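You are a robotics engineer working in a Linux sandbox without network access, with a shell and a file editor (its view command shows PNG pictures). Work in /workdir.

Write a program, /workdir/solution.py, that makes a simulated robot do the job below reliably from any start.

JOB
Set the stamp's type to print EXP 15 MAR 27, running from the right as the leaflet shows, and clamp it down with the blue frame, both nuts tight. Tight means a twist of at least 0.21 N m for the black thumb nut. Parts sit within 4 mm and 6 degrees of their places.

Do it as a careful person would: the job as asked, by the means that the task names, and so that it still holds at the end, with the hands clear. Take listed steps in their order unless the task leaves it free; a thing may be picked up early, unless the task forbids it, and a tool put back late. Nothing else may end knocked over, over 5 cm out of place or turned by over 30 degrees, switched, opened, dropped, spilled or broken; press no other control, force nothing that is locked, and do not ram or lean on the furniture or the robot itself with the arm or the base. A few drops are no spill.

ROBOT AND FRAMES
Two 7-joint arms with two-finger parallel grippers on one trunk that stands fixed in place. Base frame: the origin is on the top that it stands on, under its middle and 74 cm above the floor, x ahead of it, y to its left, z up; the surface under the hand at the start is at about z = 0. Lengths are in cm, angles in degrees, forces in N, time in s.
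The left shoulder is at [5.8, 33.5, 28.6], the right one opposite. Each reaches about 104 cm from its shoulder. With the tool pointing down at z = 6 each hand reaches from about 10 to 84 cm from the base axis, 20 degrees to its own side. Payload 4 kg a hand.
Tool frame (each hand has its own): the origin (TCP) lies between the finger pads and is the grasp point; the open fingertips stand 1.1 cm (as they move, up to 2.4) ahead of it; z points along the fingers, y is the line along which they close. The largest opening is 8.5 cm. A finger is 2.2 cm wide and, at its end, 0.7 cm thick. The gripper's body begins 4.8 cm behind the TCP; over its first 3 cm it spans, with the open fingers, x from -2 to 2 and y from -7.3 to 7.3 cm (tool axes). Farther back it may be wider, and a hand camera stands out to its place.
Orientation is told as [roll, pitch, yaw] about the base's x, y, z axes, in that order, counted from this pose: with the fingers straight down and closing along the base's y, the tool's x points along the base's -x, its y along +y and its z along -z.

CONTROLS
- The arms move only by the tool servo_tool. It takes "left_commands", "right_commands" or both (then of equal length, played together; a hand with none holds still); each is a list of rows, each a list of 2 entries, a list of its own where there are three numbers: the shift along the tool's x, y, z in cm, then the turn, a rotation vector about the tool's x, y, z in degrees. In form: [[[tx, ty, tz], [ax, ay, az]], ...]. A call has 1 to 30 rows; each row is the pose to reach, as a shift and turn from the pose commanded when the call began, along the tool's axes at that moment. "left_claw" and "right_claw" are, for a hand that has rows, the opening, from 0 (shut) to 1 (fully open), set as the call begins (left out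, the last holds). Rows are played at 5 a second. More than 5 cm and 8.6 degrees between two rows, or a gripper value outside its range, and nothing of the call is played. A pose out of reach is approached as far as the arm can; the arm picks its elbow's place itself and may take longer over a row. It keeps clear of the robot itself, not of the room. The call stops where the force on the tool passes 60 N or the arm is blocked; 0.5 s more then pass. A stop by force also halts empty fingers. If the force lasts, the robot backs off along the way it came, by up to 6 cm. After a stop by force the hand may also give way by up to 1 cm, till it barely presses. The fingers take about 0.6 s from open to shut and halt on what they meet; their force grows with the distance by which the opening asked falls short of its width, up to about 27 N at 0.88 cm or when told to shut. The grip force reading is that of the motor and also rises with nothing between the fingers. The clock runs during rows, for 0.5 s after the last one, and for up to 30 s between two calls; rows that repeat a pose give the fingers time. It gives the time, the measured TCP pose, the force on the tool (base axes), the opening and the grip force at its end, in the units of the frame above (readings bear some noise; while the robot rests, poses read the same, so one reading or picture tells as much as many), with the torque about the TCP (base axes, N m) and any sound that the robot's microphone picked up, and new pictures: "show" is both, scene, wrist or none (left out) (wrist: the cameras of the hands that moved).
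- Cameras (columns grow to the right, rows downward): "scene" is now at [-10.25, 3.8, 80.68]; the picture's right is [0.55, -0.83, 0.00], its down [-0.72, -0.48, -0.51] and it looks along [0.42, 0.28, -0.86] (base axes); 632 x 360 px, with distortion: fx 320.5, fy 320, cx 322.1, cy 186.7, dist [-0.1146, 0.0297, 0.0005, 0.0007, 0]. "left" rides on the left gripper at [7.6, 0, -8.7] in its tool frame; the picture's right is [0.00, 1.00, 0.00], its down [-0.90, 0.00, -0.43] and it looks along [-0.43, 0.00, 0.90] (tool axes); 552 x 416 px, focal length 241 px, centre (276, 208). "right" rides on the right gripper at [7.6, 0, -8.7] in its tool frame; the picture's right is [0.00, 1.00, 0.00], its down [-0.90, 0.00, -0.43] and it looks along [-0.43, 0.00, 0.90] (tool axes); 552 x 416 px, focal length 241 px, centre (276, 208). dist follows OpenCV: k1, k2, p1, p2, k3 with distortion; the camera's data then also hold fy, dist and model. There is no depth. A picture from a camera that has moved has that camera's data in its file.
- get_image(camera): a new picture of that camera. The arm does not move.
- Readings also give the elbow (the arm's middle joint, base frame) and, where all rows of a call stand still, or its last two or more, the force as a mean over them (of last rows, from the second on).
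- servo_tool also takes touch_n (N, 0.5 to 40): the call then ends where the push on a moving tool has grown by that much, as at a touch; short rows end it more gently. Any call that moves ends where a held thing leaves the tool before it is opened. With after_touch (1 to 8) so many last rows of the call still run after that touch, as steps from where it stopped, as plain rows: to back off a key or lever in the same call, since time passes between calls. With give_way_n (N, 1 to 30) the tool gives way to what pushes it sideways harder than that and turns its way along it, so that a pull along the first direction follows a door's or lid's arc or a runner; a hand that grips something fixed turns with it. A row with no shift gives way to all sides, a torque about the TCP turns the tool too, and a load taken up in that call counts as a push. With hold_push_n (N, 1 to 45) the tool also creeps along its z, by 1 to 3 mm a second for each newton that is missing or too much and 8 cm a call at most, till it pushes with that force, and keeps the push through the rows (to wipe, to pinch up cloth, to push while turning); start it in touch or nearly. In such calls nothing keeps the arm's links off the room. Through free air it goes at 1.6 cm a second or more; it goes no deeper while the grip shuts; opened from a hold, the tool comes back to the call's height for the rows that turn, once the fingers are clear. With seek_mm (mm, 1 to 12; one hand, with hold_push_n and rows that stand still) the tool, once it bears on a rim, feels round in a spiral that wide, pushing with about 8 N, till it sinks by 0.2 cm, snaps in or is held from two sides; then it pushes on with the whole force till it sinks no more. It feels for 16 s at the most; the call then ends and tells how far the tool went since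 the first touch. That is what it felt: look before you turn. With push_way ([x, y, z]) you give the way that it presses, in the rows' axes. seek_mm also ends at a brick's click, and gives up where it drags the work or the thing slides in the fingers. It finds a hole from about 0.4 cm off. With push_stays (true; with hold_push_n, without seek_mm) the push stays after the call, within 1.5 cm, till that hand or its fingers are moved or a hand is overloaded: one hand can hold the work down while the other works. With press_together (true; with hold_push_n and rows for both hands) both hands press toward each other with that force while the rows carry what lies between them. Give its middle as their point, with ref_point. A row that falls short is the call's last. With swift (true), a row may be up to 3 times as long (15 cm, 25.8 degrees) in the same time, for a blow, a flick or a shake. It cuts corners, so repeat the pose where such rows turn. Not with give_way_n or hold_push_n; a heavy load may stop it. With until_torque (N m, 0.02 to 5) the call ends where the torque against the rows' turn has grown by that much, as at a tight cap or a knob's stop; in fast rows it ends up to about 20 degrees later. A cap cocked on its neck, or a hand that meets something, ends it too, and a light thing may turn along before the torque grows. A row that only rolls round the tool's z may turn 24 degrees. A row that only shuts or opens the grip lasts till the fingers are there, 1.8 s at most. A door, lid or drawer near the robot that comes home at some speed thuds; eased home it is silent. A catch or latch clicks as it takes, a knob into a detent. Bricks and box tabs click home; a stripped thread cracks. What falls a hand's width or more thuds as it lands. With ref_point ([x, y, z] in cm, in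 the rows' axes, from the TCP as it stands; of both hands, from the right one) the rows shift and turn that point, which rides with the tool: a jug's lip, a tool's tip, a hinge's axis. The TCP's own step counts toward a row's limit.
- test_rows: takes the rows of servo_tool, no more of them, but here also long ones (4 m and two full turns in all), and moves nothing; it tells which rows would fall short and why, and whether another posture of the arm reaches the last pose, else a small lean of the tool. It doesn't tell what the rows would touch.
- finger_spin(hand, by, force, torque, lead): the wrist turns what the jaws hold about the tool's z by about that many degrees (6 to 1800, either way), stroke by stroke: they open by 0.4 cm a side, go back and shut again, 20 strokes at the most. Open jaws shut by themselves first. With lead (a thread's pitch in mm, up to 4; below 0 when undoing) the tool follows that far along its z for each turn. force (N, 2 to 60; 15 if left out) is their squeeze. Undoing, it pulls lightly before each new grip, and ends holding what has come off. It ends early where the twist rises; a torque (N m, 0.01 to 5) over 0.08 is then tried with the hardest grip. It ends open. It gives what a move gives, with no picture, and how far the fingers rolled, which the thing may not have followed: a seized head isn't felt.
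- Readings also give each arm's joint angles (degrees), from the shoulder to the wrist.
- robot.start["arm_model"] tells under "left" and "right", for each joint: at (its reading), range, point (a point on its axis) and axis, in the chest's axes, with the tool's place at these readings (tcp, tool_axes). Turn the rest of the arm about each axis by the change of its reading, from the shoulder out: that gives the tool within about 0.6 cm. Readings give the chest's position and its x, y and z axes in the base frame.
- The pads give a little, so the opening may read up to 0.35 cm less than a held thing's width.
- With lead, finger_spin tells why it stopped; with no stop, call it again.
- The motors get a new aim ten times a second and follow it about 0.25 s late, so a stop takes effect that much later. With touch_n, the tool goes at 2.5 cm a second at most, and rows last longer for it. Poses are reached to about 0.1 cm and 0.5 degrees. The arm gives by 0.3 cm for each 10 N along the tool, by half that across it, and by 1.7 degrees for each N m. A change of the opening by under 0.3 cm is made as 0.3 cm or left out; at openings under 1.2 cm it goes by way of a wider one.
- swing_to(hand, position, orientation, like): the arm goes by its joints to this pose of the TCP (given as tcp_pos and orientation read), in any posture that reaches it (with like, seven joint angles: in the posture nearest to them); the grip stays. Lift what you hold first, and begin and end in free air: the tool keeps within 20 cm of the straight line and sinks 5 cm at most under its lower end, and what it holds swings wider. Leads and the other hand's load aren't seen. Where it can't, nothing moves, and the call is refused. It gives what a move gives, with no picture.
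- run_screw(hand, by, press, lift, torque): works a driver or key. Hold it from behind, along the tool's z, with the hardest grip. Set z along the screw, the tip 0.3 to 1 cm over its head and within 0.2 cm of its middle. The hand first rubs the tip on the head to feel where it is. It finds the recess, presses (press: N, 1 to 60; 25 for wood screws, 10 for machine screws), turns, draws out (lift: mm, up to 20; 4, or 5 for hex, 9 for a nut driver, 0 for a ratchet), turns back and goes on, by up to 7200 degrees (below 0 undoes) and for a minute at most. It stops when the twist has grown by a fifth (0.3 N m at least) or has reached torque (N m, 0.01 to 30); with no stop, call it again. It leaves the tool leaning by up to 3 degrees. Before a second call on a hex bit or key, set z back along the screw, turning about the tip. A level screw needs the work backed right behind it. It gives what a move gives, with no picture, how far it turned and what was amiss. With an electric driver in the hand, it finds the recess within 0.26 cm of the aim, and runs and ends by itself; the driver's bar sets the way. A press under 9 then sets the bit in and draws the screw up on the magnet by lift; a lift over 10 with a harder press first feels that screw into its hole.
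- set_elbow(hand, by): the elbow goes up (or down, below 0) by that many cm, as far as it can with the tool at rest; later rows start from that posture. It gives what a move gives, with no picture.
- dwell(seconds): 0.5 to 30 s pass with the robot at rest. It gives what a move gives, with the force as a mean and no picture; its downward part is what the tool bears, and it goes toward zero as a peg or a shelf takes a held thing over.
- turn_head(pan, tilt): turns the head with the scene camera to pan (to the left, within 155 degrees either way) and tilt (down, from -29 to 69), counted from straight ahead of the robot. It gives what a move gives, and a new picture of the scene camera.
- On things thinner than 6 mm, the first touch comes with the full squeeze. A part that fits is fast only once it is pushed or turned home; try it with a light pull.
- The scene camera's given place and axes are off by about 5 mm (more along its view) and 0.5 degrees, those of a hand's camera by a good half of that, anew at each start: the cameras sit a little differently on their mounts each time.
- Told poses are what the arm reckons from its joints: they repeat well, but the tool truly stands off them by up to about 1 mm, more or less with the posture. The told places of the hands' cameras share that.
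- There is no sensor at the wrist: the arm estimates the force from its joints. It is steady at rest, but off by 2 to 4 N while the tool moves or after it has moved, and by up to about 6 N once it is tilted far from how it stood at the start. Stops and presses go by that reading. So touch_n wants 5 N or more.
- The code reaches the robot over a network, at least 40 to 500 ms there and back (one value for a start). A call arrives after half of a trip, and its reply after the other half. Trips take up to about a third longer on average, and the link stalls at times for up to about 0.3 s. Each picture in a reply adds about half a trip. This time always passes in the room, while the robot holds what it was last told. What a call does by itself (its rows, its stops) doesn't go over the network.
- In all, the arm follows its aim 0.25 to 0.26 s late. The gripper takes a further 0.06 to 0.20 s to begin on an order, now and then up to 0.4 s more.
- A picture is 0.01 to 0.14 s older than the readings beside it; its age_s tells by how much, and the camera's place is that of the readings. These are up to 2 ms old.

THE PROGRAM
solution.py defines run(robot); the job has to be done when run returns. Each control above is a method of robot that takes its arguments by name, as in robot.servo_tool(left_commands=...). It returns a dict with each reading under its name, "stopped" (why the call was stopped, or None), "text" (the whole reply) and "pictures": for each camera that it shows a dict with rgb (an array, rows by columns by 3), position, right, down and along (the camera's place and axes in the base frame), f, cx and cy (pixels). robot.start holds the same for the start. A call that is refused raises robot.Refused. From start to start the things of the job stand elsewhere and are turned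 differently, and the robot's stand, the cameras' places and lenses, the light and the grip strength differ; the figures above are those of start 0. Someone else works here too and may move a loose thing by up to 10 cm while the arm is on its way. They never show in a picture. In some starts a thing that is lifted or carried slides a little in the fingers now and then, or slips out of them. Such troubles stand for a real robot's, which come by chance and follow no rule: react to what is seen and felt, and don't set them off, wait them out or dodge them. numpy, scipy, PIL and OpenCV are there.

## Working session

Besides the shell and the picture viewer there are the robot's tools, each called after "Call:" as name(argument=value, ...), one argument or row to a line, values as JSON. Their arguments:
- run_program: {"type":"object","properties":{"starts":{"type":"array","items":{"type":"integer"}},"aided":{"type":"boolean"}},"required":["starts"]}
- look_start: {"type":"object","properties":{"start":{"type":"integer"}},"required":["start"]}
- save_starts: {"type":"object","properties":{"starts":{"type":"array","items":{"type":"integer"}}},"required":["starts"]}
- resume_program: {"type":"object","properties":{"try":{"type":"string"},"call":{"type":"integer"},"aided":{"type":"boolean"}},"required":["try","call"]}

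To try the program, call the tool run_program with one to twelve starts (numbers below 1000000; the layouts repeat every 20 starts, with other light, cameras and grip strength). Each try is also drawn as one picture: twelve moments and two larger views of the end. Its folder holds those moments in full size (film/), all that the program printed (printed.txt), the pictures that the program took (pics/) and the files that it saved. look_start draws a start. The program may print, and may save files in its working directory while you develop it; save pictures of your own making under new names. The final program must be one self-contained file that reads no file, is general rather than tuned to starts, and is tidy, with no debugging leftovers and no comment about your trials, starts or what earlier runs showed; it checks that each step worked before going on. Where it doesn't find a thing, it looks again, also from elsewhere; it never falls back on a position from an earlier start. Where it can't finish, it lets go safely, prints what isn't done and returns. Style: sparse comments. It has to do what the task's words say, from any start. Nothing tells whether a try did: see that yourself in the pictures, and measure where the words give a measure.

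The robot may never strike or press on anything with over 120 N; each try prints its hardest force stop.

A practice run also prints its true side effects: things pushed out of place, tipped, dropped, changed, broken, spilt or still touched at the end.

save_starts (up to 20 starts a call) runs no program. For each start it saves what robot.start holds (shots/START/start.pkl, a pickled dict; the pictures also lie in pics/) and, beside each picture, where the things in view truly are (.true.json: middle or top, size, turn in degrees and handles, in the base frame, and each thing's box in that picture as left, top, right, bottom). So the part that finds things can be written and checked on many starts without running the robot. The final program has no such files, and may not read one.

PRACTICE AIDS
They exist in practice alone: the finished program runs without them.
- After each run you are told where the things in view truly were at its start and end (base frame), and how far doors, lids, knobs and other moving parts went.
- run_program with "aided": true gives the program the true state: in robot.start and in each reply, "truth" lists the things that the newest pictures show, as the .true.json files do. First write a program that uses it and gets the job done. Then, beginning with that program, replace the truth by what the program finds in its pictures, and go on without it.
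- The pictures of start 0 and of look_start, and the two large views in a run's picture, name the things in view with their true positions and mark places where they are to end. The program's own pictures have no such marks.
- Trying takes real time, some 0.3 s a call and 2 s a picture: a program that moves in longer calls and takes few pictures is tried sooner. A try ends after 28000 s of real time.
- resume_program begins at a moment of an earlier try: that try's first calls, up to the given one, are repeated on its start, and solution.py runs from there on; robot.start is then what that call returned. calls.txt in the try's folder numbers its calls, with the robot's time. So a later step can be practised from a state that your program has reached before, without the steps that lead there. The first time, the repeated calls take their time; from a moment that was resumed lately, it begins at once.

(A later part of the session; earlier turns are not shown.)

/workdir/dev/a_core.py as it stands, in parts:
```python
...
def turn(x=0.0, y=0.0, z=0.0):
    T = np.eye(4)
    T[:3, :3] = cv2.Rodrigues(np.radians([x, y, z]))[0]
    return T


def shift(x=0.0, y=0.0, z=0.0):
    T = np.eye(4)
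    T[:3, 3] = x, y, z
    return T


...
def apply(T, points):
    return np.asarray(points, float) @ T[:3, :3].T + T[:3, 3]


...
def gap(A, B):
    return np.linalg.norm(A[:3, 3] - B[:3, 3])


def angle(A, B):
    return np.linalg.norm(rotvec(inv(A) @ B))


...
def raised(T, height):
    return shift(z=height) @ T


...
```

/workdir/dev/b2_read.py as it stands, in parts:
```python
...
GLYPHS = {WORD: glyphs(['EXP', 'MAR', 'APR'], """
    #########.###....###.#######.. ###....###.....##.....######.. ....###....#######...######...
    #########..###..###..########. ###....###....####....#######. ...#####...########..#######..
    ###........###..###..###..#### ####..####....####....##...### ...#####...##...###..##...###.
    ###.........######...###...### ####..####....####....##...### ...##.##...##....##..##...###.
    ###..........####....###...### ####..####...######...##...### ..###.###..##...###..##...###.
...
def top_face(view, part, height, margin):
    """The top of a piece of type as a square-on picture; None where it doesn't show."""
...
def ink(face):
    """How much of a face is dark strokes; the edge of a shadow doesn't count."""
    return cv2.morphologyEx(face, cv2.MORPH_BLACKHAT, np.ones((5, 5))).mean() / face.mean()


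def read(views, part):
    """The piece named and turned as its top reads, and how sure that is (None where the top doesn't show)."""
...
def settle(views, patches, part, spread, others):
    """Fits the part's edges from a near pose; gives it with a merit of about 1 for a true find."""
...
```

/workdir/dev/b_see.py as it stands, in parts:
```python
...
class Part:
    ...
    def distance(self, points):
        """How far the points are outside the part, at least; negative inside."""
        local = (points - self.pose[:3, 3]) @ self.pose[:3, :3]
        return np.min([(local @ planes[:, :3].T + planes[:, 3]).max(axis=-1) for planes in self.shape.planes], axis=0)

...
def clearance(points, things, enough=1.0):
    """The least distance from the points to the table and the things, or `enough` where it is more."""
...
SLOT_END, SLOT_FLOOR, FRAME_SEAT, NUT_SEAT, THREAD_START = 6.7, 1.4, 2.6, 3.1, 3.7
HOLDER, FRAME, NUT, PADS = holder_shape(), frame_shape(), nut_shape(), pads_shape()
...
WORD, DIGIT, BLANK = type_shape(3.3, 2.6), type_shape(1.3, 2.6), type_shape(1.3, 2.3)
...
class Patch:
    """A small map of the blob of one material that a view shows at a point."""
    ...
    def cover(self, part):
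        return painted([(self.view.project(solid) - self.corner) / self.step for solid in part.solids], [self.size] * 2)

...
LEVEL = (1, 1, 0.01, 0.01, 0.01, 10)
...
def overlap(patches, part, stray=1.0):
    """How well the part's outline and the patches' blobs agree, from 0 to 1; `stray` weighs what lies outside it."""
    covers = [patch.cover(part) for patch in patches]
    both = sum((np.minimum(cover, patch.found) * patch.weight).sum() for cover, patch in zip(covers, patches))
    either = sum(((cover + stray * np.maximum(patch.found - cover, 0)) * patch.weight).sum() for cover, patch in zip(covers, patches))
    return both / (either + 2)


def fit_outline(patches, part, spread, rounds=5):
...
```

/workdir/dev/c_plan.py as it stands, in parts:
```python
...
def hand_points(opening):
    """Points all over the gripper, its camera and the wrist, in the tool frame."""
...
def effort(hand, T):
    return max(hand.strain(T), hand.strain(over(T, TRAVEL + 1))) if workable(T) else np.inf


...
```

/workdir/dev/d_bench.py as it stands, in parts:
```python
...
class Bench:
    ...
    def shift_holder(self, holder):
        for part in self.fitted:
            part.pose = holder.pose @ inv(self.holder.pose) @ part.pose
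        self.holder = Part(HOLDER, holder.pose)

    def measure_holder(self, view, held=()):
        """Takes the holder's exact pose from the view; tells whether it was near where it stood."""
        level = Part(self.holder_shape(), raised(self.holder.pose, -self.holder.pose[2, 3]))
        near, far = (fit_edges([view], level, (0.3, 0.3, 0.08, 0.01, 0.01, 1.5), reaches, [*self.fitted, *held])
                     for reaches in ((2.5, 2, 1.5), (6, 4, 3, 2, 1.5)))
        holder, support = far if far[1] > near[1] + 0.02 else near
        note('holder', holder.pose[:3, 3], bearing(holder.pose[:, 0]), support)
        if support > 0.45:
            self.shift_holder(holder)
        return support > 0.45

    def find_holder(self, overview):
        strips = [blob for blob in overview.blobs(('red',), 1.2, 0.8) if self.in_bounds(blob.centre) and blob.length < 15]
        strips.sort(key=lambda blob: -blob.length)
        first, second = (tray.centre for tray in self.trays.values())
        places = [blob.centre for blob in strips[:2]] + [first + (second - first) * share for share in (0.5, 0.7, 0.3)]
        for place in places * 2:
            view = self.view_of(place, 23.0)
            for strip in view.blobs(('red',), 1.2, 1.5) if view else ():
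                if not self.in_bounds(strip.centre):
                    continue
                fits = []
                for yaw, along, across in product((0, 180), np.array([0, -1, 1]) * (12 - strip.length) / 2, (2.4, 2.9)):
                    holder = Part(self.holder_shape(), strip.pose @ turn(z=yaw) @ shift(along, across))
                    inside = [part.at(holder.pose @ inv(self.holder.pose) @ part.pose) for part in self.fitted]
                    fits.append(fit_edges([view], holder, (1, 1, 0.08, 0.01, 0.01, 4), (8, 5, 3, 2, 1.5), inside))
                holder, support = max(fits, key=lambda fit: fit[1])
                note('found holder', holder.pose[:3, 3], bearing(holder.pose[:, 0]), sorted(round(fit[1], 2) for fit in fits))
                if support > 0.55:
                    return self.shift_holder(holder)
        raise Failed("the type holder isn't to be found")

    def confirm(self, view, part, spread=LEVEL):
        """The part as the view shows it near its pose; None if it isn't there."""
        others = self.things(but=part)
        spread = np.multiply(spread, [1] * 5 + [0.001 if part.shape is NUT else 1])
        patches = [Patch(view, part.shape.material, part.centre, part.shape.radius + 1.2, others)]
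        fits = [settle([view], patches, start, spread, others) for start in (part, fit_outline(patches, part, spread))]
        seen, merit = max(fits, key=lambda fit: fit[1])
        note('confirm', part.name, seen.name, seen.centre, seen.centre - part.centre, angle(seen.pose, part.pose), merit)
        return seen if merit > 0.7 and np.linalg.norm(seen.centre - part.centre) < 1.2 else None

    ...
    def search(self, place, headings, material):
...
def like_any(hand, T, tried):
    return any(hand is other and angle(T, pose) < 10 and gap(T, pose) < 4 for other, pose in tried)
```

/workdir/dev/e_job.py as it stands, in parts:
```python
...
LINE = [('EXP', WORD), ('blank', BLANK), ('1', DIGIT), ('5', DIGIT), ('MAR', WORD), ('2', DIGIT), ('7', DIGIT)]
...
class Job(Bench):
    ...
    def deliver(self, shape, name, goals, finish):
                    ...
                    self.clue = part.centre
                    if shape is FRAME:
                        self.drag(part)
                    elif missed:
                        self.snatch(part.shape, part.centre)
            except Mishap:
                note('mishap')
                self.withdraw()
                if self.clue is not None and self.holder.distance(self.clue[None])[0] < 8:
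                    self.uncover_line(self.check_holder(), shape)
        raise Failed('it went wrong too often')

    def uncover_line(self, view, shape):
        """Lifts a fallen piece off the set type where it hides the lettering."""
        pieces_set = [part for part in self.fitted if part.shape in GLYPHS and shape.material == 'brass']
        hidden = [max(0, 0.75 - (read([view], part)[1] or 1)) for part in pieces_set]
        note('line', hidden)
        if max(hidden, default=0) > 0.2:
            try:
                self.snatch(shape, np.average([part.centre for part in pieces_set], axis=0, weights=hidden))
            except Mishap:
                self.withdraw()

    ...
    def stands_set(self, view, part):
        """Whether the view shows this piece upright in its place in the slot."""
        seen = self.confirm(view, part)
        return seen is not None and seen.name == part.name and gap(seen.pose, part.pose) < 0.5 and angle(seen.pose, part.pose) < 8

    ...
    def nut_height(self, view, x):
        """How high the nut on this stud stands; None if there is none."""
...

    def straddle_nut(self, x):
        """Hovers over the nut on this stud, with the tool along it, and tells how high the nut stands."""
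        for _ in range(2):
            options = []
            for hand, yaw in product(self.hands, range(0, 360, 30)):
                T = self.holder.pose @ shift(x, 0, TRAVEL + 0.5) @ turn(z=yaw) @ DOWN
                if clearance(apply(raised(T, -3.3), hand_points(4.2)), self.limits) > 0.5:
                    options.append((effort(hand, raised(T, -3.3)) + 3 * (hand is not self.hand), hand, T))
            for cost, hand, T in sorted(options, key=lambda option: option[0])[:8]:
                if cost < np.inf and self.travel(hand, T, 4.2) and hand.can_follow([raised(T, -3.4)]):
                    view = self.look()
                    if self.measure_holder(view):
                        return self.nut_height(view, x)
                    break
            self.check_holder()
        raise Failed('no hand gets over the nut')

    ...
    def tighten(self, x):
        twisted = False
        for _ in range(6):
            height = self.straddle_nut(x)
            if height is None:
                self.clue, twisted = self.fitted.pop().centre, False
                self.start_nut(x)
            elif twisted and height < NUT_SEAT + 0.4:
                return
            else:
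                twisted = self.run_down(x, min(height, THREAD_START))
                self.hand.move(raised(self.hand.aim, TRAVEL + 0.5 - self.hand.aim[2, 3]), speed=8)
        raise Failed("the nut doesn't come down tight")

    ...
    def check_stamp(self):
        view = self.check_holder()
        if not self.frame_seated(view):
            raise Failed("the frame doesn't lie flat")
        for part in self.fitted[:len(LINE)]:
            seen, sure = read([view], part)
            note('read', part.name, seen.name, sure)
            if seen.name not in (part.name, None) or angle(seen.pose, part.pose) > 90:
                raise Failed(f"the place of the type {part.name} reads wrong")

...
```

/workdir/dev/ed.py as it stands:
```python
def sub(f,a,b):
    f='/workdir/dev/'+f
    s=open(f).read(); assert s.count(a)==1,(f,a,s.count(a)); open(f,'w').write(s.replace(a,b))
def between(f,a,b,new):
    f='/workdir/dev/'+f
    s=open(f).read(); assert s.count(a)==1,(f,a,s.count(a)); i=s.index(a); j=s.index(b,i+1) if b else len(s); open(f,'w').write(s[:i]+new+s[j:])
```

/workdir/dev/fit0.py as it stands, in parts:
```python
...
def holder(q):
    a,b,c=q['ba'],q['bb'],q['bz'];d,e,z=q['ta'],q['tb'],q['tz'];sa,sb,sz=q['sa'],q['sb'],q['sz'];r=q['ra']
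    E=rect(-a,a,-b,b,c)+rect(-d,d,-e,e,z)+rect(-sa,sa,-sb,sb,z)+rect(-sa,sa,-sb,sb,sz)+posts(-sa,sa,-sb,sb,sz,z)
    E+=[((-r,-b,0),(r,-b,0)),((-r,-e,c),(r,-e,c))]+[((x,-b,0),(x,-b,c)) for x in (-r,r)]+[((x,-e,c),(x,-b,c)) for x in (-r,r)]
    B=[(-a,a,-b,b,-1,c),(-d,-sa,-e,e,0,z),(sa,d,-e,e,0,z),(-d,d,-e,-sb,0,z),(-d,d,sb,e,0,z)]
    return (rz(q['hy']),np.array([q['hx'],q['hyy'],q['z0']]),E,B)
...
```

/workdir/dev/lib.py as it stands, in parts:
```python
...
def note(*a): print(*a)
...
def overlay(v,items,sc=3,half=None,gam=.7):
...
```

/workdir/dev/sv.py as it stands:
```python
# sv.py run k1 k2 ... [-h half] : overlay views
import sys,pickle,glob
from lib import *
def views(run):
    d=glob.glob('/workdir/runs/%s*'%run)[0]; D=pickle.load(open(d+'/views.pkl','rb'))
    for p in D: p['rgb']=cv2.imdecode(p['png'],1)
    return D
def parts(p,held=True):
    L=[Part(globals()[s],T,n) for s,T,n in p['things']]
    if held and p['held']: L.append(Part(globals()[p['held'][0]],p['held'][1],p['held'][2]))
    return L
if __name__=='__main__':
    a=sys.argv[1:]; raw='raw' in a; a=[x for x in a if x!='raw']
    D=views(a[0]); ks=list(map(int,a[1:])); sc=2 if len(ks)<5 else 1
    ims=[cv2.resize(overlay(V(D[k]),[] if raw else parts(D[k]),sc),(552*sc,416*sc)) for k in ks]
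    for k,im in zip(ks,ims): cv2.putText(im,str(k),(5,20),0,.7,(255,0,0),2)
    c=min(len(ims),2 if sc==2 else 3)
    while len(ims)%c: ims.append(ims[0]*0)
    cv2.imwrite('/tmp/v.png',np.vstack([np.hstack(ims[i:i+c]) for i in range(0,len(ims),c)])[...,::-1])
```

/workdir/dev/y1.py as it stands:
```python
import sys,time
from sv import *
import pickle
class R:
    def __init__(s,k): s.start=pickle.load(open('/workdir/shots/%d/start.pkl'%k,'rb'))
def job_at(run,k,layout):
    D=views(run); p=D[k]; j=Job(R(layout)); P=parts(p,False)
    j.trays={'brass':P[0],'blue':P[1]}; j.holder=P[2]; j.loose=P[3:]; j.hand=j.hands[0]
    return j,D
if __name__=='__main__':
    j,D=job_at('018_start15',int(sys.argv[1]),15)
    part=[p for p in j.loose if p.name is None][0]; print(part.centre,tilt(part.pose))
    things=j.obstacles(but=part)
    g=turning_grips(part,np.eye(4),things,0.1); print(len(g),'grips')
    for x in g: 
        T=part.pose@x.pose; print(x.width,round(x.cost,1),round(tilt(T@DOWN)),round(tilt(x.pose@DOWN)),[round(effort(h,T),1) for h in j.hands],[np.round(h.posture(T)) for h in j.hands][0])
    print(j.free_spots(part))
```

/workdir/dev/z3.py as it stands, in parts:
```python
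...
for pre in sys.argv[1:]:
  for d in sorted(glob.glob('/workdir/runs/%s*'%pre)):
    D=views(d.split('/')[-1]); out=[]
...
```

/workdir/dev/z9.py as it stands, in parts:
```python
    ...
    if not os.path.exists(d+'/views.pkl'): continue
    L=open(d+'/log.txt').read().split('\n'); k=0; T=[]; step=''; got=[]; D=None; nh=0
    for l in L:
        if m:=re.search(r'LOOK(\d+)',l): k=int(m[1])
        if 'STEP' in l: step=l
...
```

View /tmp/v.png

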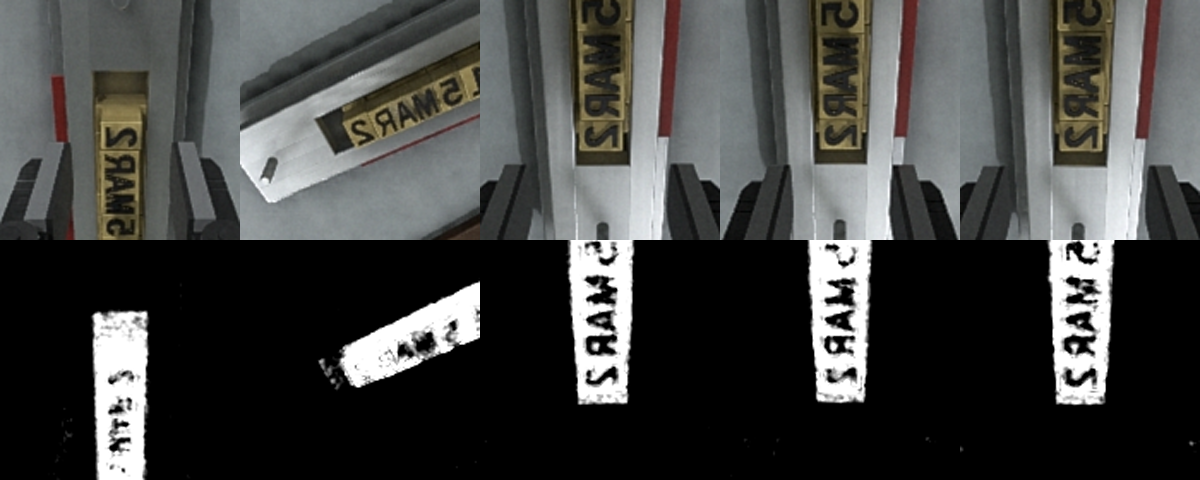

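```bash
cd /workdir/dev; cat > z11.py <<'E'
# every look after setting a piece: merits of direct reading and fits
from y1 import *
import re
rows=[]
for pre in sys.argv[1:]:
  for d in sorted(glob.glob('/workdir/runs/%s*'%pre)):
    run=d.split('/')[-1]; D=views(run); L=open(d+'/log.txt').read().split('\n'); k=0; low=False; out=[]
    for l in L:
        if m:=re.search(r'LOOK(\d+)',l): k=int(m[1])
        if m:=re.search(r'STEP type (\S+)',l): name=m[1]
        if 'STEP laying' in l: break
        if 'lowered' in l: low=True
        if (m:=re.search(r'confirm (\S+) (\S+) \[(.*?)\] \[(.*?)\]',l)) and low:
            low=False; c=np.array(m[3].split(),float)-np.array(m[4].split(),float)
            if c[2]<2.3 or m[1]!=name: continue
            p=D[k]; P=parts(D[min(k+1,len(D)-1)],False); shape=dict(LINE)[name]; H=P[2]; i=[n for n,_ in LINE].index(name)
            x=SLOT_END-sum(s.size[0] for _,s in LINE[:i])-shape.size[0]/2
            part=Part(shape,H.pose@shift(x,0,SLOT_FLOOR),name); others=P[:3+i]; v=V(p)
            patches=[Patch(v,'brass',part.centre,shape.radius+1.2,others)]
            r,sure=read([v],part)
            f=[settle([v],patches,s,LEVEL,others) for s in (part,fit_outline(patches,part,LEVEL))]
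            rows.append((name,sure,f[0][1]))
            if r.name!=name or sure<.72 or any(q.name!=name or gap(q.pose,part.pose)>.3 for q,_ in f) : print(run,k,name,'direct',r.name,'%.2f'%sure,'|',*['%s d%.2f a%.0f s%.2f m%.2f |'%(q.name,gap(q.pose,part.pose),angle(q.pose,part.pose),read([v],q)[1],m) for q,m in f])
for n,_ in LINE: print(n,np.percentile([r[1] for r in rows if r[0]==n],[0,10,50]))
E
(python z11.py 022 025 > /tmp/a.txt &); python z11.py 026 023; sleep 15; cat /tmp/a.txt
```

```text
026_start181 19 MAR direct MAR 0.73 | MAR d0.04 a0 s0.77 m1.08 | None d0.13 a12 s0.37 m0.79 |
026_start181 22 2 direct 2 0.84 | 2 d0.03 a2 s0.89 m1.20 | 2 d0.40 a19 s0.57 m0.80 |
026_start183 16 5 direct 5 0.72 | 5 d0.06 a0 s0.74 m1.08 | 5 d0.06 a0 s0.74 m1.08 |
026_start183 19 MAR direct MAR 0.70 | MAR d0.05 a0 s0.75 m1.12 | MAR d0.05 a0 s0.75 m1.12 |
026_start183 22 2 direct 2 0.81 | 2 d0.07 a1 s0.83 m1.02 | None d1.12 a1 s0.33 m0.86 |
026_start184 13 blank direct blank 0.32 | blank d0.06 a1 s0.47 m0.94 | blank d0.06 a1 s0.47 m0.94 |
026_start184 22 MAR direct MAR 0.62 | MAR d0.03 a0 s0.66 m1.06 | MAR d0.19 a0 s0.66 m1.04 |
026_start184 25 2 direct 2 0.74 | 2 d0.04 a0 s0.82 m1.06 | None d0.71 a1 s0.31 m0.79 |
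026_start185 10 blank direct blank 0.33 | blank d0.04 a0 s0.28 m0.78 | blank d0.05 a1 s0.29 m0.78 |
026_start185 21 MAR direct MAR 0.65 | MAR d0.04 a0 s0.70 m1.07 | MAR d0.25 a0 s0.71 m1.04 |
026_start188 25 2 direct 2 0.86 | 2 d0.06 a1 s0.89 m1.23 | None d0.76 a0 s0.41 m0.87 |
026_start195 7 EXP direct EXP 0.69 | EXP d0.04 a0 s0.70 m0.98 | EXP d0.04 a0 s0.70 m0.98 |
026_start195 23 MAR direct MAR 0.70 | MAR d0.06 a0 s0.69 m1.00 | MAR d0.23 a0 s0.67 m1.02 |
026_start195 26 2 direct 2 0.73 | 2 d0.06 a0 s0.75 m0.81 | 2 d0.33 a3 s0.70 m0.82 |
026_start196 19 MAR direct MAR 0.67 | MAR d0.05 a0 s0.72 m1.09 | MAR d0.21 a0 s0.69 m1.07 |
026_start196 22 2 direct 2 0.76 | 2 d0.08 a0 s0.82 m1.08 | None d0.81 a5 s0.39 m0.81 |
026_start196 25 7 direct 7 0.93 | 7 d0.04 a2 s0.85 m1.20 | None d0.57 a1 s0.39 m0.75 |
026_start198 25 2 direct 2 0.69 | 2 d0.08 a1 s0.74 m0.77 | None d1.15 a2 s0.29 m0.89 |
026_start198 33 2 direct 2 0.75 | 2 d0.06 a13 s0.62 m0.74 | None d0.81 a10 s0.60 m0.94 |
026_start198 41 2 direct 2 0.75 | 2 d0.07 a1 s0.74 m0.83 | None d0.84 a10 s0.59 m0.93 |
026_start198 49 2 direct 2 0.84 | 2 d0.07 a5 s0.78 m0.88 | None d0.82 a7 s0.57 m0.87 |
023_start61 32 7 direct 7 0.94 | 7 d0.05 a2 s0.89 m1.28 | None d0.56 a2 s0.35 m0.70 |
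023_start62 22 2 direct 2 0.83 | 2 d0.04 a2 s0.85 m1.14 | None d0.70 a6 s0.29 m0.73 |
023_start62 25 7 direct 7 0.87 | 7 d0.02 a3 s0.89 m1.26 | None d0.52 a7 s0.51 m0.88 |
023_start63 25 2 direct 2 0.87 | 2 d0.04 a2 s0.85 m1.14 | None d0.76 a1 s0.35 m0.75 |
023_start66 49 2 direct 2 0.79 | 2 d0.08 a1 s0.86 m1.19 | None d0.77 a3 s0.39 m0.85 |
023_start67 22 2 direct 2 0.82 | 2 d0.03 a0 s0.82 m1.04 | None d0.75 a6 s0.36 m0.81 |
023_start69 52 2 direct 2 0.84 | 2 d0.03 a0 s0.89 m1.27 | None d0.73 a2 s0.45 m0.93 |
023_start70 40 2 direct 2 0.79 | 2 d0.09 a0 s0.80 m1.02 | 2 d0.40 a1 s0.78 m1.11 |
EXP [0.686 0.755 0.821]
blank [0.318 0.532 0.799]
1 [0.827 0.872 0.905]
5 [0.715 0.772 0.809]
MAR [0.625 0.659 0.727]
2 [0.689 0.736 0.798]
7 [0.84  0.874 0.901]
022_start40 16 5 direct 5 0.66 | 5 d0.03 a2 s0.66 m1.01 | 5 d0.03 a1 s0.67 m1.02 |
022_start41 22 MAR direct MAR 0.74 | MAR d0.05 a0 s0.74 m1.05 | None d0.20 a11 s0.49 m0.85 |
022_start41 28 7 direct 7 0.88 | 7 d0.06 a4 s0.92 m1.35 | None d0.61 a1 s0.40 m0.81 |
022_start44 10 blank direct blank 0.42 | blank d0.03 a1 s0.35 m0.93 | blank d0.03 a1 s0.35 m0.93 |
022_start44 19 MAR direct MAR 0.60 | MAR d0.04 a0 s0.61 m1.03 | MAR d0.04 a0 s0.60 m1.03 |
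022_start44 22 2 direct 2 0.75 | 2 d0.05 a1 s0.78 m0.92 | None d1.08 a1 s0.23 m0.83 |
022_start44 25 7 direct 7 0.83 | 7 d0.04 a1 s0.84 m1.13 | None d0.59 a2 s0.46 m0.73 |
022_start45 10 blank direct blank 0.69 | blank d0.08 a0 s0.66 m0.96 | blank d0.09 a3 s0.66 m0.96 |
022_start45 21 MAR direct MAR 0.65 | MAR d0.03 a0 s0.66 m1.00 | MAR d0.30 a1 s0.65 m1.01 |
022_start45 29 7 direct 7 0.90 | 7 d0.11 a9 s0.75 m0.75 | 7 d0.36 a1 s0.92 m1.31 |
022_start55 23 MAR direct MAR 0.67 | MAR d0.06 a0 s0.69 m1.00 | MAR d0.23 a0 s0.69 m1.03 |
022_start56 22 2 direct 2 0.79 | 2 d0.04 a2 s0.84 m1.10 | None d0.71 a4 s0.40 m0.83 |
022_start56 25 7 direct 7 0.91 | 7 d0.05 a2 s0.88 m1.28 | None d0.56 a1 s0.34 m0.82 |
022_start57 19 MAR direct MAR 0.74 | MAR d0.03 a1 s0.72 m1.05 | None d0.19 a12 s0.42 m0.81 |
022_start57 22 2 direct 2 0.86 | 2 d0.03 a1 s0.85 m1.13 | None d0.73 a5 s0.39 m0.78 |
022_start57 25 7 direct 7 0.89 | 7 d0.08 a1 s0.92 m1.37 | None d0.52 a0 s0.47 m0.94 |
022_start59 19 MAR direct MAR 0.70 | MAR d0.05 a1 s0.78 m1.03 | None d0.33 a11 s0.46 m0.82 |
022_start59 22 2 direct 2 0.82 | 2 d0.04 a0 s0.85 m1.11 | None d0.54 a5 s0.56 m0.83 |
022_start59 25 7 direct 7 0.92 | 7 d0.06 a1 s0.92 m1.37 | None d0.53 a1 s0.38 m0.77 |
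025_start180 10 blank direct blank 0.66 | blank d0.06 a1 s0.70 m0.88 | blank d0.38 a1 s-0.38 m0.55 |
025_start180 25 2 direct 2 0.78 | 2 d0.03 a2 s0.85 m1.16 | None d0.55 a3 s0.62 m0.94 |
025_start180 30 7 direct 7 0.93 | 7 d0.06 a0 s0.91 m1.32 | None d0.55 a1 s0.42 m0.73 |
025_start183 15 blank direct blank 0.72 | blank d0.06 a1 s0.74 m1.04 | blank d0.06 a1 s0.75 m1.04 |
025_start183 27 2 direct 2 0.85 | 2 d0.08 a1 s0.84 m1.11 | None d0.81 a4 s0.30 m0.85 |
025_start184 13 blank direct blank 0.36 | blank d0.05 a0 s0.38 m0.95 | blank d0.05 a0 s0.38 m0.95 |
025_start184 24 MAR direct MAR 0.67 | MAR d0.05 a0 s0.68 m1.07 | MAR d0.26 a1 s0.65 m1.03 |
025_start184 30 2 direct 2 0.76 | 2 d0.04 a1 s0.79 m0.95 | None d0.77 a7 s0.26 m0.80 |
025_start185 10 blank direct blank 0.57 | blank d0.03 a0 s0.57 m1.05 | blank d0.03 a0 s0.57 m1.04 |
025_start185 28 MAR direct MAR 0.71 | MAR d0.02 a0 s0.68 m1.06 | MAR d0.25 a1 s0.62 m1.02 |
025_start190 39 2 direct 2 0.86 | 2 d0.06 a1 s0.88 m1.20 | None d0.49 a8 s0.60 m0.88 |
025_start195 7 EXP direct EXP 0.69 | EXP d0.04 a0 s0.68 m0.98 | EXP d0.04 a0 s0.68 m0.98 |
025_start195 15 blank direct blank 0.68 | blank d0.08 a0 s0.73 m0.86 | blank d0.07 a0 s0.72 m0.86 |Traceback (most recent call last):
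  File "/workdir/dev/z11.py", line 23, in <module>
    if r.name!=name or sure<.72 or any(q.name!=name or gap(q.pose,part.pose)>.3 for q,_ in f) : print(run,k,name,'direct',r.name,'%.2f'%sure,'|',*['%s d%.2f a%.0f s%.2f m%.2f |'%(q.name,gap(q.pose,part.pose),angle(q.pose,part.pose),read([v],q)[1],m) for q,m in f])
                       ^^^^^^^^
TypeError: '<' not supported between instances of 'NoneType' and 'float'
```

```bash
cd /workdir/dev; python - <<'E'
from ed import *
sub('e_job.py','''        seen = self.confirm(view, part)
        return seen is not None and seen.name == part.name and gap''','''        seen, sure = read([view], part)
        if part.shape is BLANK or seen.name != part.name or (sure or 0) < 0.65:
            seen = self.confirm(view, part)
        return seen is not None and seen.name == part.name and gap''')
sub('d_bench.py',"        seen, merit = max(fits, key=lambda fit: fit[1])\n        note('confirm'","        seen, merit = max(fits, key=lambda fit: fit[1] + 0.25 * bool(fit[0].name))\n        note('confirm'")
sub('d_bench.py',"                if support > 0.55:\n","                if support > (0.35 if self.holder and gap(holder.pose, self.holder.pose) < 0.5 else 0.55):\n")
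sub('e_job.py',"if self.clue is not None and self.holder.distance(self.clue[None])[0] < 8:","if shape.material == 'brass' and self.clue is not None and self.holder.distance(self.clue[None])[0] < 8:")
sub('e_job.py',"if part.shape in GLYPHS and shape.material == 'brass']","if part.shape in GLYPHS]")
E
cat > z12.py <<'E'
from y1 import *
ims=[]
for run,k in (('026_start185',10),('025_start180',10),('025_start195',15),('026_start184',13),('022_start44',10),('025_start183',15)):
    D=views(run); P=parts(D[k+1],False); H=P[2]; part=Part(BLANK,H.pose@shift(2.75,0,SLOT_FLOOR),'blank'); v=V(D[k])
    pa=Patch(v,'brass',part.centre,BLANK.radius+1.2,P[:4]); f=top_face(v,part,2.3,-.2)
    R=lambda a:cv2.resize(np.dstack([a]*3).astype(np.uint8),(200,200),interpolation=cv2.INTER_NEAREST)
    ims.append(np.vstack([cv2.resize(overlay(v,[part],3,40),(200,200)),cv2.resize(np.dstack([pa.found*255,pa.cover(part)*255,(1-pa.weight)*255]).astype(np.uint8),(200,200)),R(f*128/f.mean())]))
    print(run,overlap([pa],part),ink(f),f.shape)
cv2.imwrite('/tmp/v.png',np.hstack(ims)[...,::-1])
E
python z12.py
```

```text
026_start185 0.7222147 0.06656834 (13, 10)
025_start180 0.69455004 0.033501778 (13, 10)
025_start195 0.7028632 0.03212028 (13, 10)
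026_start184 0.8367776 0.06821401 (13, 10)
022_start44 0.8312367 0.058270708 (13, 10)
025_start183 0.8906457 0.02808696 (13, 10)
```

View /tmp/v.png

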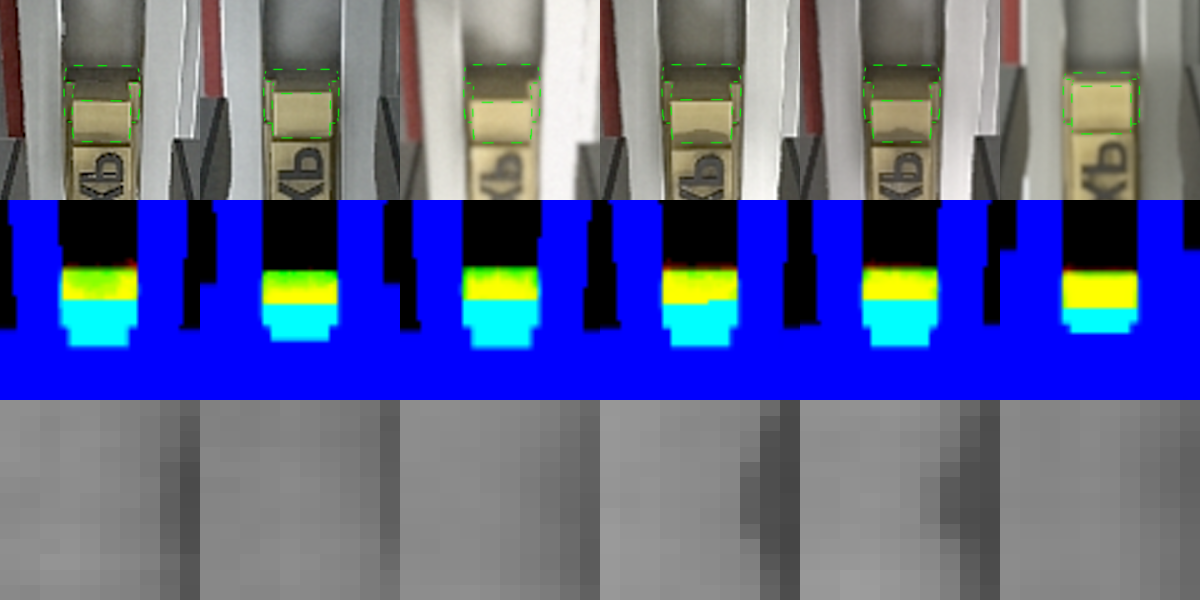

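```bash
cd /workdir/dev; grep -n "confirm(" d_bench.py e_job.py | cut -c1-140; python - <<'E'
from ed import *
sub('d_bench.py',"def confirm(self, view, part, spread=LEVEL):","def confirm(self, view, part, least=0.7):")
sub('d_bench.py',"spread = np.multiply(spread, [1] * 5 + [0.001 if part.shape is NUT else 1])","spread = np.multiply(LEVEL, [1] * 5 + [0.001 if part.shape is NUT else 1])")
sub('d_bench.py',"return seen if merit > 0.7 and","return seen if merit > least and")
sub('e_job.py',"            seen = self.confirm(view, part)\n        return seen is not None","            seen = self.confirm(view, part, least=0.6)\n        return seen is not None")
E
cat > mg.py <<'E'
import glob,re,sys,collections,numpy as np
R=collections.defaultdict(list)
for pre in sys.argv[1:]:
  for f in sorted(glob.glob('/workdir/runs/%s*/log.txt'%pre)):
    run=f.split('/')[-2].replace('start',''); step=''; upset=False
    for l in open(f):
        if 'STEP' in l: step=l.split('STEP')[1].split()[0]; upset=False
        if 'SLIP' in l: upset=True
        if upset: continue
        n=re.findall(r'-?\d+\.\d+',l)
        if '* holder' in l: R['holder>0.45 '+step].append((float(n[-1]),run))
        elif '* found holder' in l: R['found>0.55'].append((float(n[-1]),run))
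        elif m:=re.search(r'\* confirm (\S+)',l): R['confirm>0.7 '+(m[1] if m[1] in('blank','frame','nut') else 'type')].append((float(n[-1]),run))
        elif '* frame in hand' in l: R['inhand>0.5'].append((float(n[-1]),run))
        elif '* frame seat' in l: a=np.array(n,float); R['seat>0.65 '+step].append((a[0],run)); R['seat lead>-0.02 '+step].append((a[0]-a[1:].max(),run))
        elif '* nut height' in l: R['nuth>0.65 '+step].append((float(n[-1]),run)); h=float(n[2]); R['nut high>-4.2' if h>3.45 else 'nut low>-3.5'].append((-h,run))
        elif '* stud' in l: R['stud>0.42'].append((float(n[-1]),run))
        elif m:=re.search(r'\* read (\S+) (\S+)',l): R['read '+('blank' if m[1]=='blank' else 'type')].append((float(n[-1]) if n else 9,run+':'+m[1]+'/'+m[2]))
for k in sorted(R):
    v=sorted(R[k]); print('%-26s n%-4d med %.2f low:'%(k,len(v),v[len(v)//2][0]),*['%.2f(%s)'%x for x in v[:4]])
E
python mg.py 022 023 024 025 026
```

```text
d_bench.py:180:    def confirm(self, view, part, spread=LEVEL):
d_bench.py:211:            seen = self.confirm(view, part)
e_job.py:32:        seen = self.confirm(self.look(), part)
e_job.py:102:        seen = self.confirm(self.look(), part.at(goal))
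e_job.py:302:            seen = self.confirm(view, part)
confirm>0.7 blank          n87   med 1.07 low: 0.04(025_183) 0.04(025_195) 0.78(026_185) 0.86(025_195)
confirm>0.7 frame          n40   med 1.18 low: 1.00(023_63) 1.07(023_62) 1.07(023_66) 1.09(023_67)
confirm>0.7 nut            n101  med 1.03 low: 0.39(023_70) 0.41(023_70) 0.57(023_70) 0.59(023_70)
confirm>0.7 type           n530  med 1.17 low: 0.79(024_84) 0.82(026_195) 0.84(024_84) 0.84(024_84)
found>0.55                 n46   med 0.84 low: 0.60(023_67) 0.61(023_67) 0.65(023_67) 0.69(025_198)
holder>0.45 checking       n25   med 0.67 low: 0.43(025_198) 0.45(023_67) 0.53(026_198) 0.55(022_55)
holder>0.45 laying         n26   med 0.75 low: 0.13(023_67) 0.28(023_67) 0.59(023_67) 0.61(022_55)
holder>0.45 putting        n131  med 0.72 low: 0.13(023_67) 0.15(023_67) 0.52(026_185) 0.56(022_55)
holder>0.45 tightening     n106  med 0.71 low: 0.10(023_67) 0.10(023_67) 0.46(026_185) 0.54(022_55)
holder>0.45 type           n513  med 0.79 low: 0.13(023_66) 0.21(023_66) 0.62(024_84) 0.63(026_184)
inhand>0.5                 n12   med 0.73 low: 0.68(022_45) 0.68(023_66) 0.70(022_41) 0.70(023_67)
nut high>-4.2              n98   med -3.70 low: -4.33(022_45) -3.93(022_57) -3.92(022_57) -3.88(024_82)
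nut low>-3.5               n54   med -3.12 low: -3.45(023_67) -3.34(022_57) -3.32(022_41) -3.32(024_88)
nuth>0.65 putting          n48   med 1.11 low: 0.66(022_45) 0.70(022_44) 0.74(022_45) 0.87(022_57)
nuth>0.65 tightening       n104  med 1.10 low: 0.71(022_45) 0.73(022_45) 0.74(022_44) 0.82(022_55)
read blank                 n25   med 0.72 low: 0.22(026_198:blank/blank) 0.38(025_198:blank/blank) 0.56(026_183:blank/blank) 0.59(024_82:blank/blank)
read type                  n150  med 0.86 low: 0.68(026_184:MAR/MAR) 0.71(026_196:5/5) 0.73(022_44:MAR/MAR) 0.73(026_183:EXP/EXP)
seat lead>-0.02 checking   n25   med 0.04 low: 0.03(025_183) 0.03(026_183) 0.03(022_41) 0.03(022_45)
seat lead>-0.02 laying     n12   med 0.05 low: 0.04(022_55) 0.05(022_40) 0.05(022_41) 0.05(022_45)
seat>0.65 checking         n25   med 0.87 low: 0.70(022_56) 0.82(025_183) 0.82(026_183) 0.83(026_196)
seat>0.65 laying           n12   med 0.90 low: 0.69(022_55) 0.72(022_56) 0.79(022_44) 0.88(022_40)
stud>0.42                  n57   med 0.82 low: 0.73(026_196) 0.76(023_67) 0.78(022_56) 0.78(023_66)
```

```bash
cd /workdir/dev; python mg.py 023 024 025 026 | grep -E "^nut|seat"; grep -h "nut height" ../runs/02[2-6]*/log.txt | awk '{print $6}' | tr -d ']' | sort -n | awk '{printf "%s ",$1}'; echo; grep -E "holder \[|STEP|LOOK" ../runs/026_start185/log.txt | sed -e 's/^#\([0-9]*\).*LOOK/LOOK/' | tail -28 | tr '\n' ' '; ls -la --time-style=full-iso ../runs/022_start45/log.txt /tmp/e_job.v2; diff <(sed -n '/def nut_height/,/def stud_offset/p' /tmp/e_job.v2) <(sed -n '/def nut_height/,/def stud_offset/p' e_job.py)
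```

```text
nut high>-4.2              n65   med -3.70 low: -3.88(024_82) -3.86(024_82) -3.83(026_184) -3.83(026_198)
nut low>-3.5               n38   med -3.12 low: -3.45(023_67) -3.32(024_88) -3.31(026_198) -3.26(024_82)
nuth>0.65 putting          n31   med 1.12 low: 1.06(023_67) 1.06(023_69) 1.08(025_183) 1.09(023_66)
nuth>0.65 tightening       n72   med 1.11 low: 1.01(024_88) 1.03(023_67) 1.03(023_69) 1.03(023_69)
seat lead>-0.02 checking   n17   med 0.04 low: 0.03(025_183) 0.03(026_183) 0.03(023_67) 0.03(024_81)
seat lead>-0.02 laying     n4    med 0.05 low: 0.05(023_66) 0.05(023_67) 0.05(023_70) 0.05(025_190)
seat>0.65 checking         n17   med 0.88 low: 0.82(025_183) 0.82(026_183) 0.83(026_196) 0.85(025_180)
seat>0.65 laying           n4    med 0.91 low: 0.88(023_67) 0.90(023_66) 0.91(023_70) 0.92(025_190)
2.98 2.99 3.00 3.02 3.05 3.05 3.06 3.06 3.06 3.07 3.07 3.07 3.07 3.07 3.09 3.09 3.09 3.10 3.10 3.10 3.10 3.11 3.11 3.11 3.11 3.11 3.12 3.12 3.12 3.12 3.14 3.14 3.14 3.16 3.16 3.16 3.17 3.17 3.19 3.21 3.22 3.22 3.22 3.23 3.23 3.25 3.26 3.26 3.29 3.31 3.32 3.32 3.34 3.45 3.52 3.53 3.54 3.54 3.55 3.55 3.56 3.58 3.58 3.59 3.60 3.61 3.62 3.62 3.63 3.64 3.64 3.64 3.64 3.65 3.65 3.65 3.66 3.66 3.66 3.66 3.66 3.66 3.67 3.67 3.67 3.67 3.68 3.68 3.68 3.68 3.68 3.68 3.68 3.68 3.68 3.68 3.69 3.69 3.69 3.69 3.69 3.70 3.70 3.70 3.70 3.70 3.71 3.71 3.71 3.71 3.71 3.71 3.72 3.72 3.72 3.72 3.72 3.73 3.73 3.73 3.73 3.73 3.73 3.74 3.74 3.74 3.74 3.75 3.75 3.75 3.76 3.76 3.76 3.76 3.76 3.76 3.77 3.77 3.77 3.77 3.77 3.78 3.79 3.81 3.82 3.82 3.82 3.83 3.83 3.84 3.85 3.86 3.88 3.92 3.93 4.33 
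LOOK43   LOOK44     * holder [23.97 -13.92 0.18] 169.69 0.61 LOOK45     * holder [23.89 -13.92 -0.01] 169.23 0.52   * STEP tightening the right nut LOOK46     * holder [23.96 -13.92 0.09] 169.42 0.55 LOOK47     * holder [23.91 -13.92 -0.02] 169.24 0.46   * STEP putting the left nut on LOOK48   LOOK49     * holder [23.90 -13.85 -0.14] 170.00 0.78 LOOK50     * holder [23.83 -13.83 -0.01] 169.89 0.84   * STEP tightening the left nut LOOK51     * holder [23.84 -13.83 -0.09] 169.97 0.70 LOOK52     * holder [23.82 -13.84 -0.06] 169.84 0.69   * STEP checking the stamp LOOK53     * holder [23.77 -13.80 -0.03] 169.88 0.66   * STEP tidying the spare type LOOK54   LOOK55   LOOK56   -rw-r--r-- 1 agent agent 52651 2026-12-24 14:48:45.595467658 +0000 ../runs/022_start45/log.txt
-rw-r--r-- 1 agent agent 22256 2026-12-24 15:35:49.748162408 +0000 /tmp/e_job.v2
```

```bash
cd /workdir/dev; python - <<'E'
from ed import *
sub('d_bench.py','''        if support > 0.45:
            self.shift_holder(holder)
        return support > 0.45
''','''        return self.accept_holder(holder, support, 0.45)

    def accept_holder(self, holder, support, least):
        """Takes the fit if enough edges bear it out; fewer will do where the holder stood before."""
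        unmoved = self.holder and gap(holder.pose, self.holder.pose) < 0.3 and angle(holder.pose, self.holder.pose) < 1.5
        if accepted := support > (0.35 if unmoved else least):
            self.shift_holder(holder)
        return accepted
''')
sub('d_bench.py','''                if support > (0.35 if self.holder and gap(holder.pose, self.holder.pose) < 0.5 else 0.55):
                    return self.shift_holder(holder)
''','''                if self.accept_holder(holder, support, 0.55):
                    return
''')
sub('e_job.py','def straddle_nut(self, x):','def straddle_nut(self, x, tried):')
sub('e_job.py','''                if clearance(apply(raised(T, -3.3), hand_points(4.2)), self.limits) > 0.5:
                    options.append((effort(hand, raised(T, -3.3)) + 3 * (hand is not self.hand), hand, T))
''','''                if clearance(apply(raised(T, -3.3), hand_points(4.2)), self.limits) > 0.5:
                    cost = effort(hand, raised(T, -3.3)) + 3 * (hand is not self.hand) + 5 * like_any(hand, T, tried)
                    options.append((cost, hand, T))
''')
sub('e_job.py','''                        return self.nut_height(view, x)
                    break
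''','''                        return self.nut_height(view, x)
                    tried.append((hand, T))
                    break
''')
sub('e_job.py','''        twisted = False
        for _ in range(6):
            height = self.straddle_nut(x)
            if height is None:
''','''        twisted, tried = False, []
        for _ in range(7):
            height = self.straddle_nut(x, tried)
            if height is None or twisted:
                tried.append((self.hand, self.hand.aim))
            if height is None:
''')
E
sed -n '/def tighten/,/def restore/p' e_job.py
cat > z13.py <<'E'
from y1 import *
import re,lib
for run in sys.argv[1:]:
    D=views(run); L=open('/workdir/runs/%s/log.txt'%run).read().split('\n'); j=Job(R(int(run.split('start')[1])%20))
    for l in L:
        if m:=re.search(r'LOOK(\d+)',l): k=int(m[1])
        if m:=re.search(r'holder \[(.*)\] (\S+)',l): H=shift(*map(float,m[1].split()))@turn(z=float(m[2]))
        if m:=re.search(r'nut height \[(\S+) \S+ (\S+)\] (\S+)',l):
            P=parts(D[k],False); j.trays={'brass':P[0],'blue':P[1]}; j.holder=P[2]; j.fitted=P[3:11]; j.loose=[]; j.shift_holder(Part(HOLDER,H))
            print(run,k,'was',m[2],m[3],end=' now '); j.nut_height(V(D[k]),np.sign(float(m[1]))*10)
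E
python z13.py 022_start44 022_start45 022_start57 023_start67
```

```text
    def tighten(self, x):
        twisted, tried = False, []
        for _ in range(7):
            height = self.straddle_nut(x, tried)
            if height is None or twisted:
                tried.append((self.hand, self.hand.aim))
            if height is None:
                self.clue, twisted = self.fitted.pop().centre, False
                self.start_nut(x)
            elif twisted and height < NUT_SEAT + 0.4:
                return
            else:
                twisted = self.run_down(x, min(height, THREAD_START))
                self.hand.move(raised(self.hand.aim, TRAVEL + 0.5 - self.hand.aim[2, 3]), speed=8)
        raise Failed("the nut doesn't come down tight")

    def restore_spares(self):Traceback (most recent call last):
  File "/workdir/dev/z13.py", line 7, in <module>
    if m:=re.search(r'holder \[(.*)\] (\S+)',l): H=shift(*map(float,m[1].split()))@turn(z=float(m[2]))
                                                   ~~~~~^^^^^^^^^^^^^^^^^^^^^^^^^^
ValueError: could not convert string to float: '21.5,'
```

```bash
cd /workdir/dev; sed -i "s/r'holder \\\\\[/r'\\\\* holder \\\\[/" z13.py; python z13.py 022_start44 022_start45 022_start57 023_start67 | tr -s ' '
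```

```text
022_start44 33 was 3.68 1.09 now nut height [10.006 0.079 3.714] 1.1230891
022_start44 34 was 3.66 1.08 now nut height [10.016 0.091 3.723] 1.1188847
022_start44 35 was 3.07 1.06 now nut height [10.001 0.138 3.192] 1.1008005
022_start44 38 was 3.65 0.70 now nut height [-9.994 -0.013 3.641] 1.1239487
022_start44 39 was 3.72 1.09 now nut height [-9.982 0.014 3.734] 1.1082017
022_start44 40 was 3.12 0.74 now nut height [-9.984 -0.001 3.08 ] 1.108816
022_start45 37 was 3.71 1.02 now nut height [10.092 0.029 3.705] 1.106699
022_start45 38 was 3.68 1.07 now nut height [10.075 0.003 3.66 ] 1.1104378
022_start45 39 was 3.11 1.05 now nut height [10.054 0.022 3.104] 1.0951456
022_start45 42 was 4.33 0.66 now nut height [-9.776 -0.024 3.787] 1.0910387
022_start45 51 was 3.67 0.74 now nut height [-9.957 -0.003 3.653] 1.1113943
022_start45 52 was 3.81 0.73 now nut height [-9.951 0.009 3.793] 1.0942769
022_start45 53 was 3.06 0.71 now nut height [-9.954 0.002 3.038] 1.0998124
022_start57 33 was 3.55 1.01 now nut height [10.12 -0.013 3.654] 1.0765233
022_start57 34 was 3.53 1.08 now nut height [10.109 -0.066 3.578] 1.1105647
022_start57 35 was 3.12 1.06 now nut height [10.028 -0.018 3.128] 1.0947639
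022_start57 38 was 3.92 0.87 now nut height [-10.073 -0.014 3.885] 1.1185609
022_start57 39 was 3.93 0.87 now nut height [-10.023 0.005 3.922] 1.1020749
022_start57 40 was 3.34 0.85 now nut height [-10.03 0.022 3.355] 1.1050402
023_start67 47 was 3.67 1.06 now nut height [10.11 0.071 3.673] 1.0611725
023_start67 53 was 3.59 1.09 now nut height [10.129 0.042 3.588] 1.0851796
023_start67 54 was 3.06 1.06 now nut height [10.136 0.086 3.053] 1.0864234
023_start67 57 was 3.45 1.11 now nut height [-9.856 -0.125 3.446] 1.0965397
023_start67 58 was 3.54 1.11 now nut height [-10.085 -0.09 3.538] 1.1072181
023_start67 59 was 2.98 1.03 now nut height [-10.19 -0.094 2.98 ] 1.0809798
```

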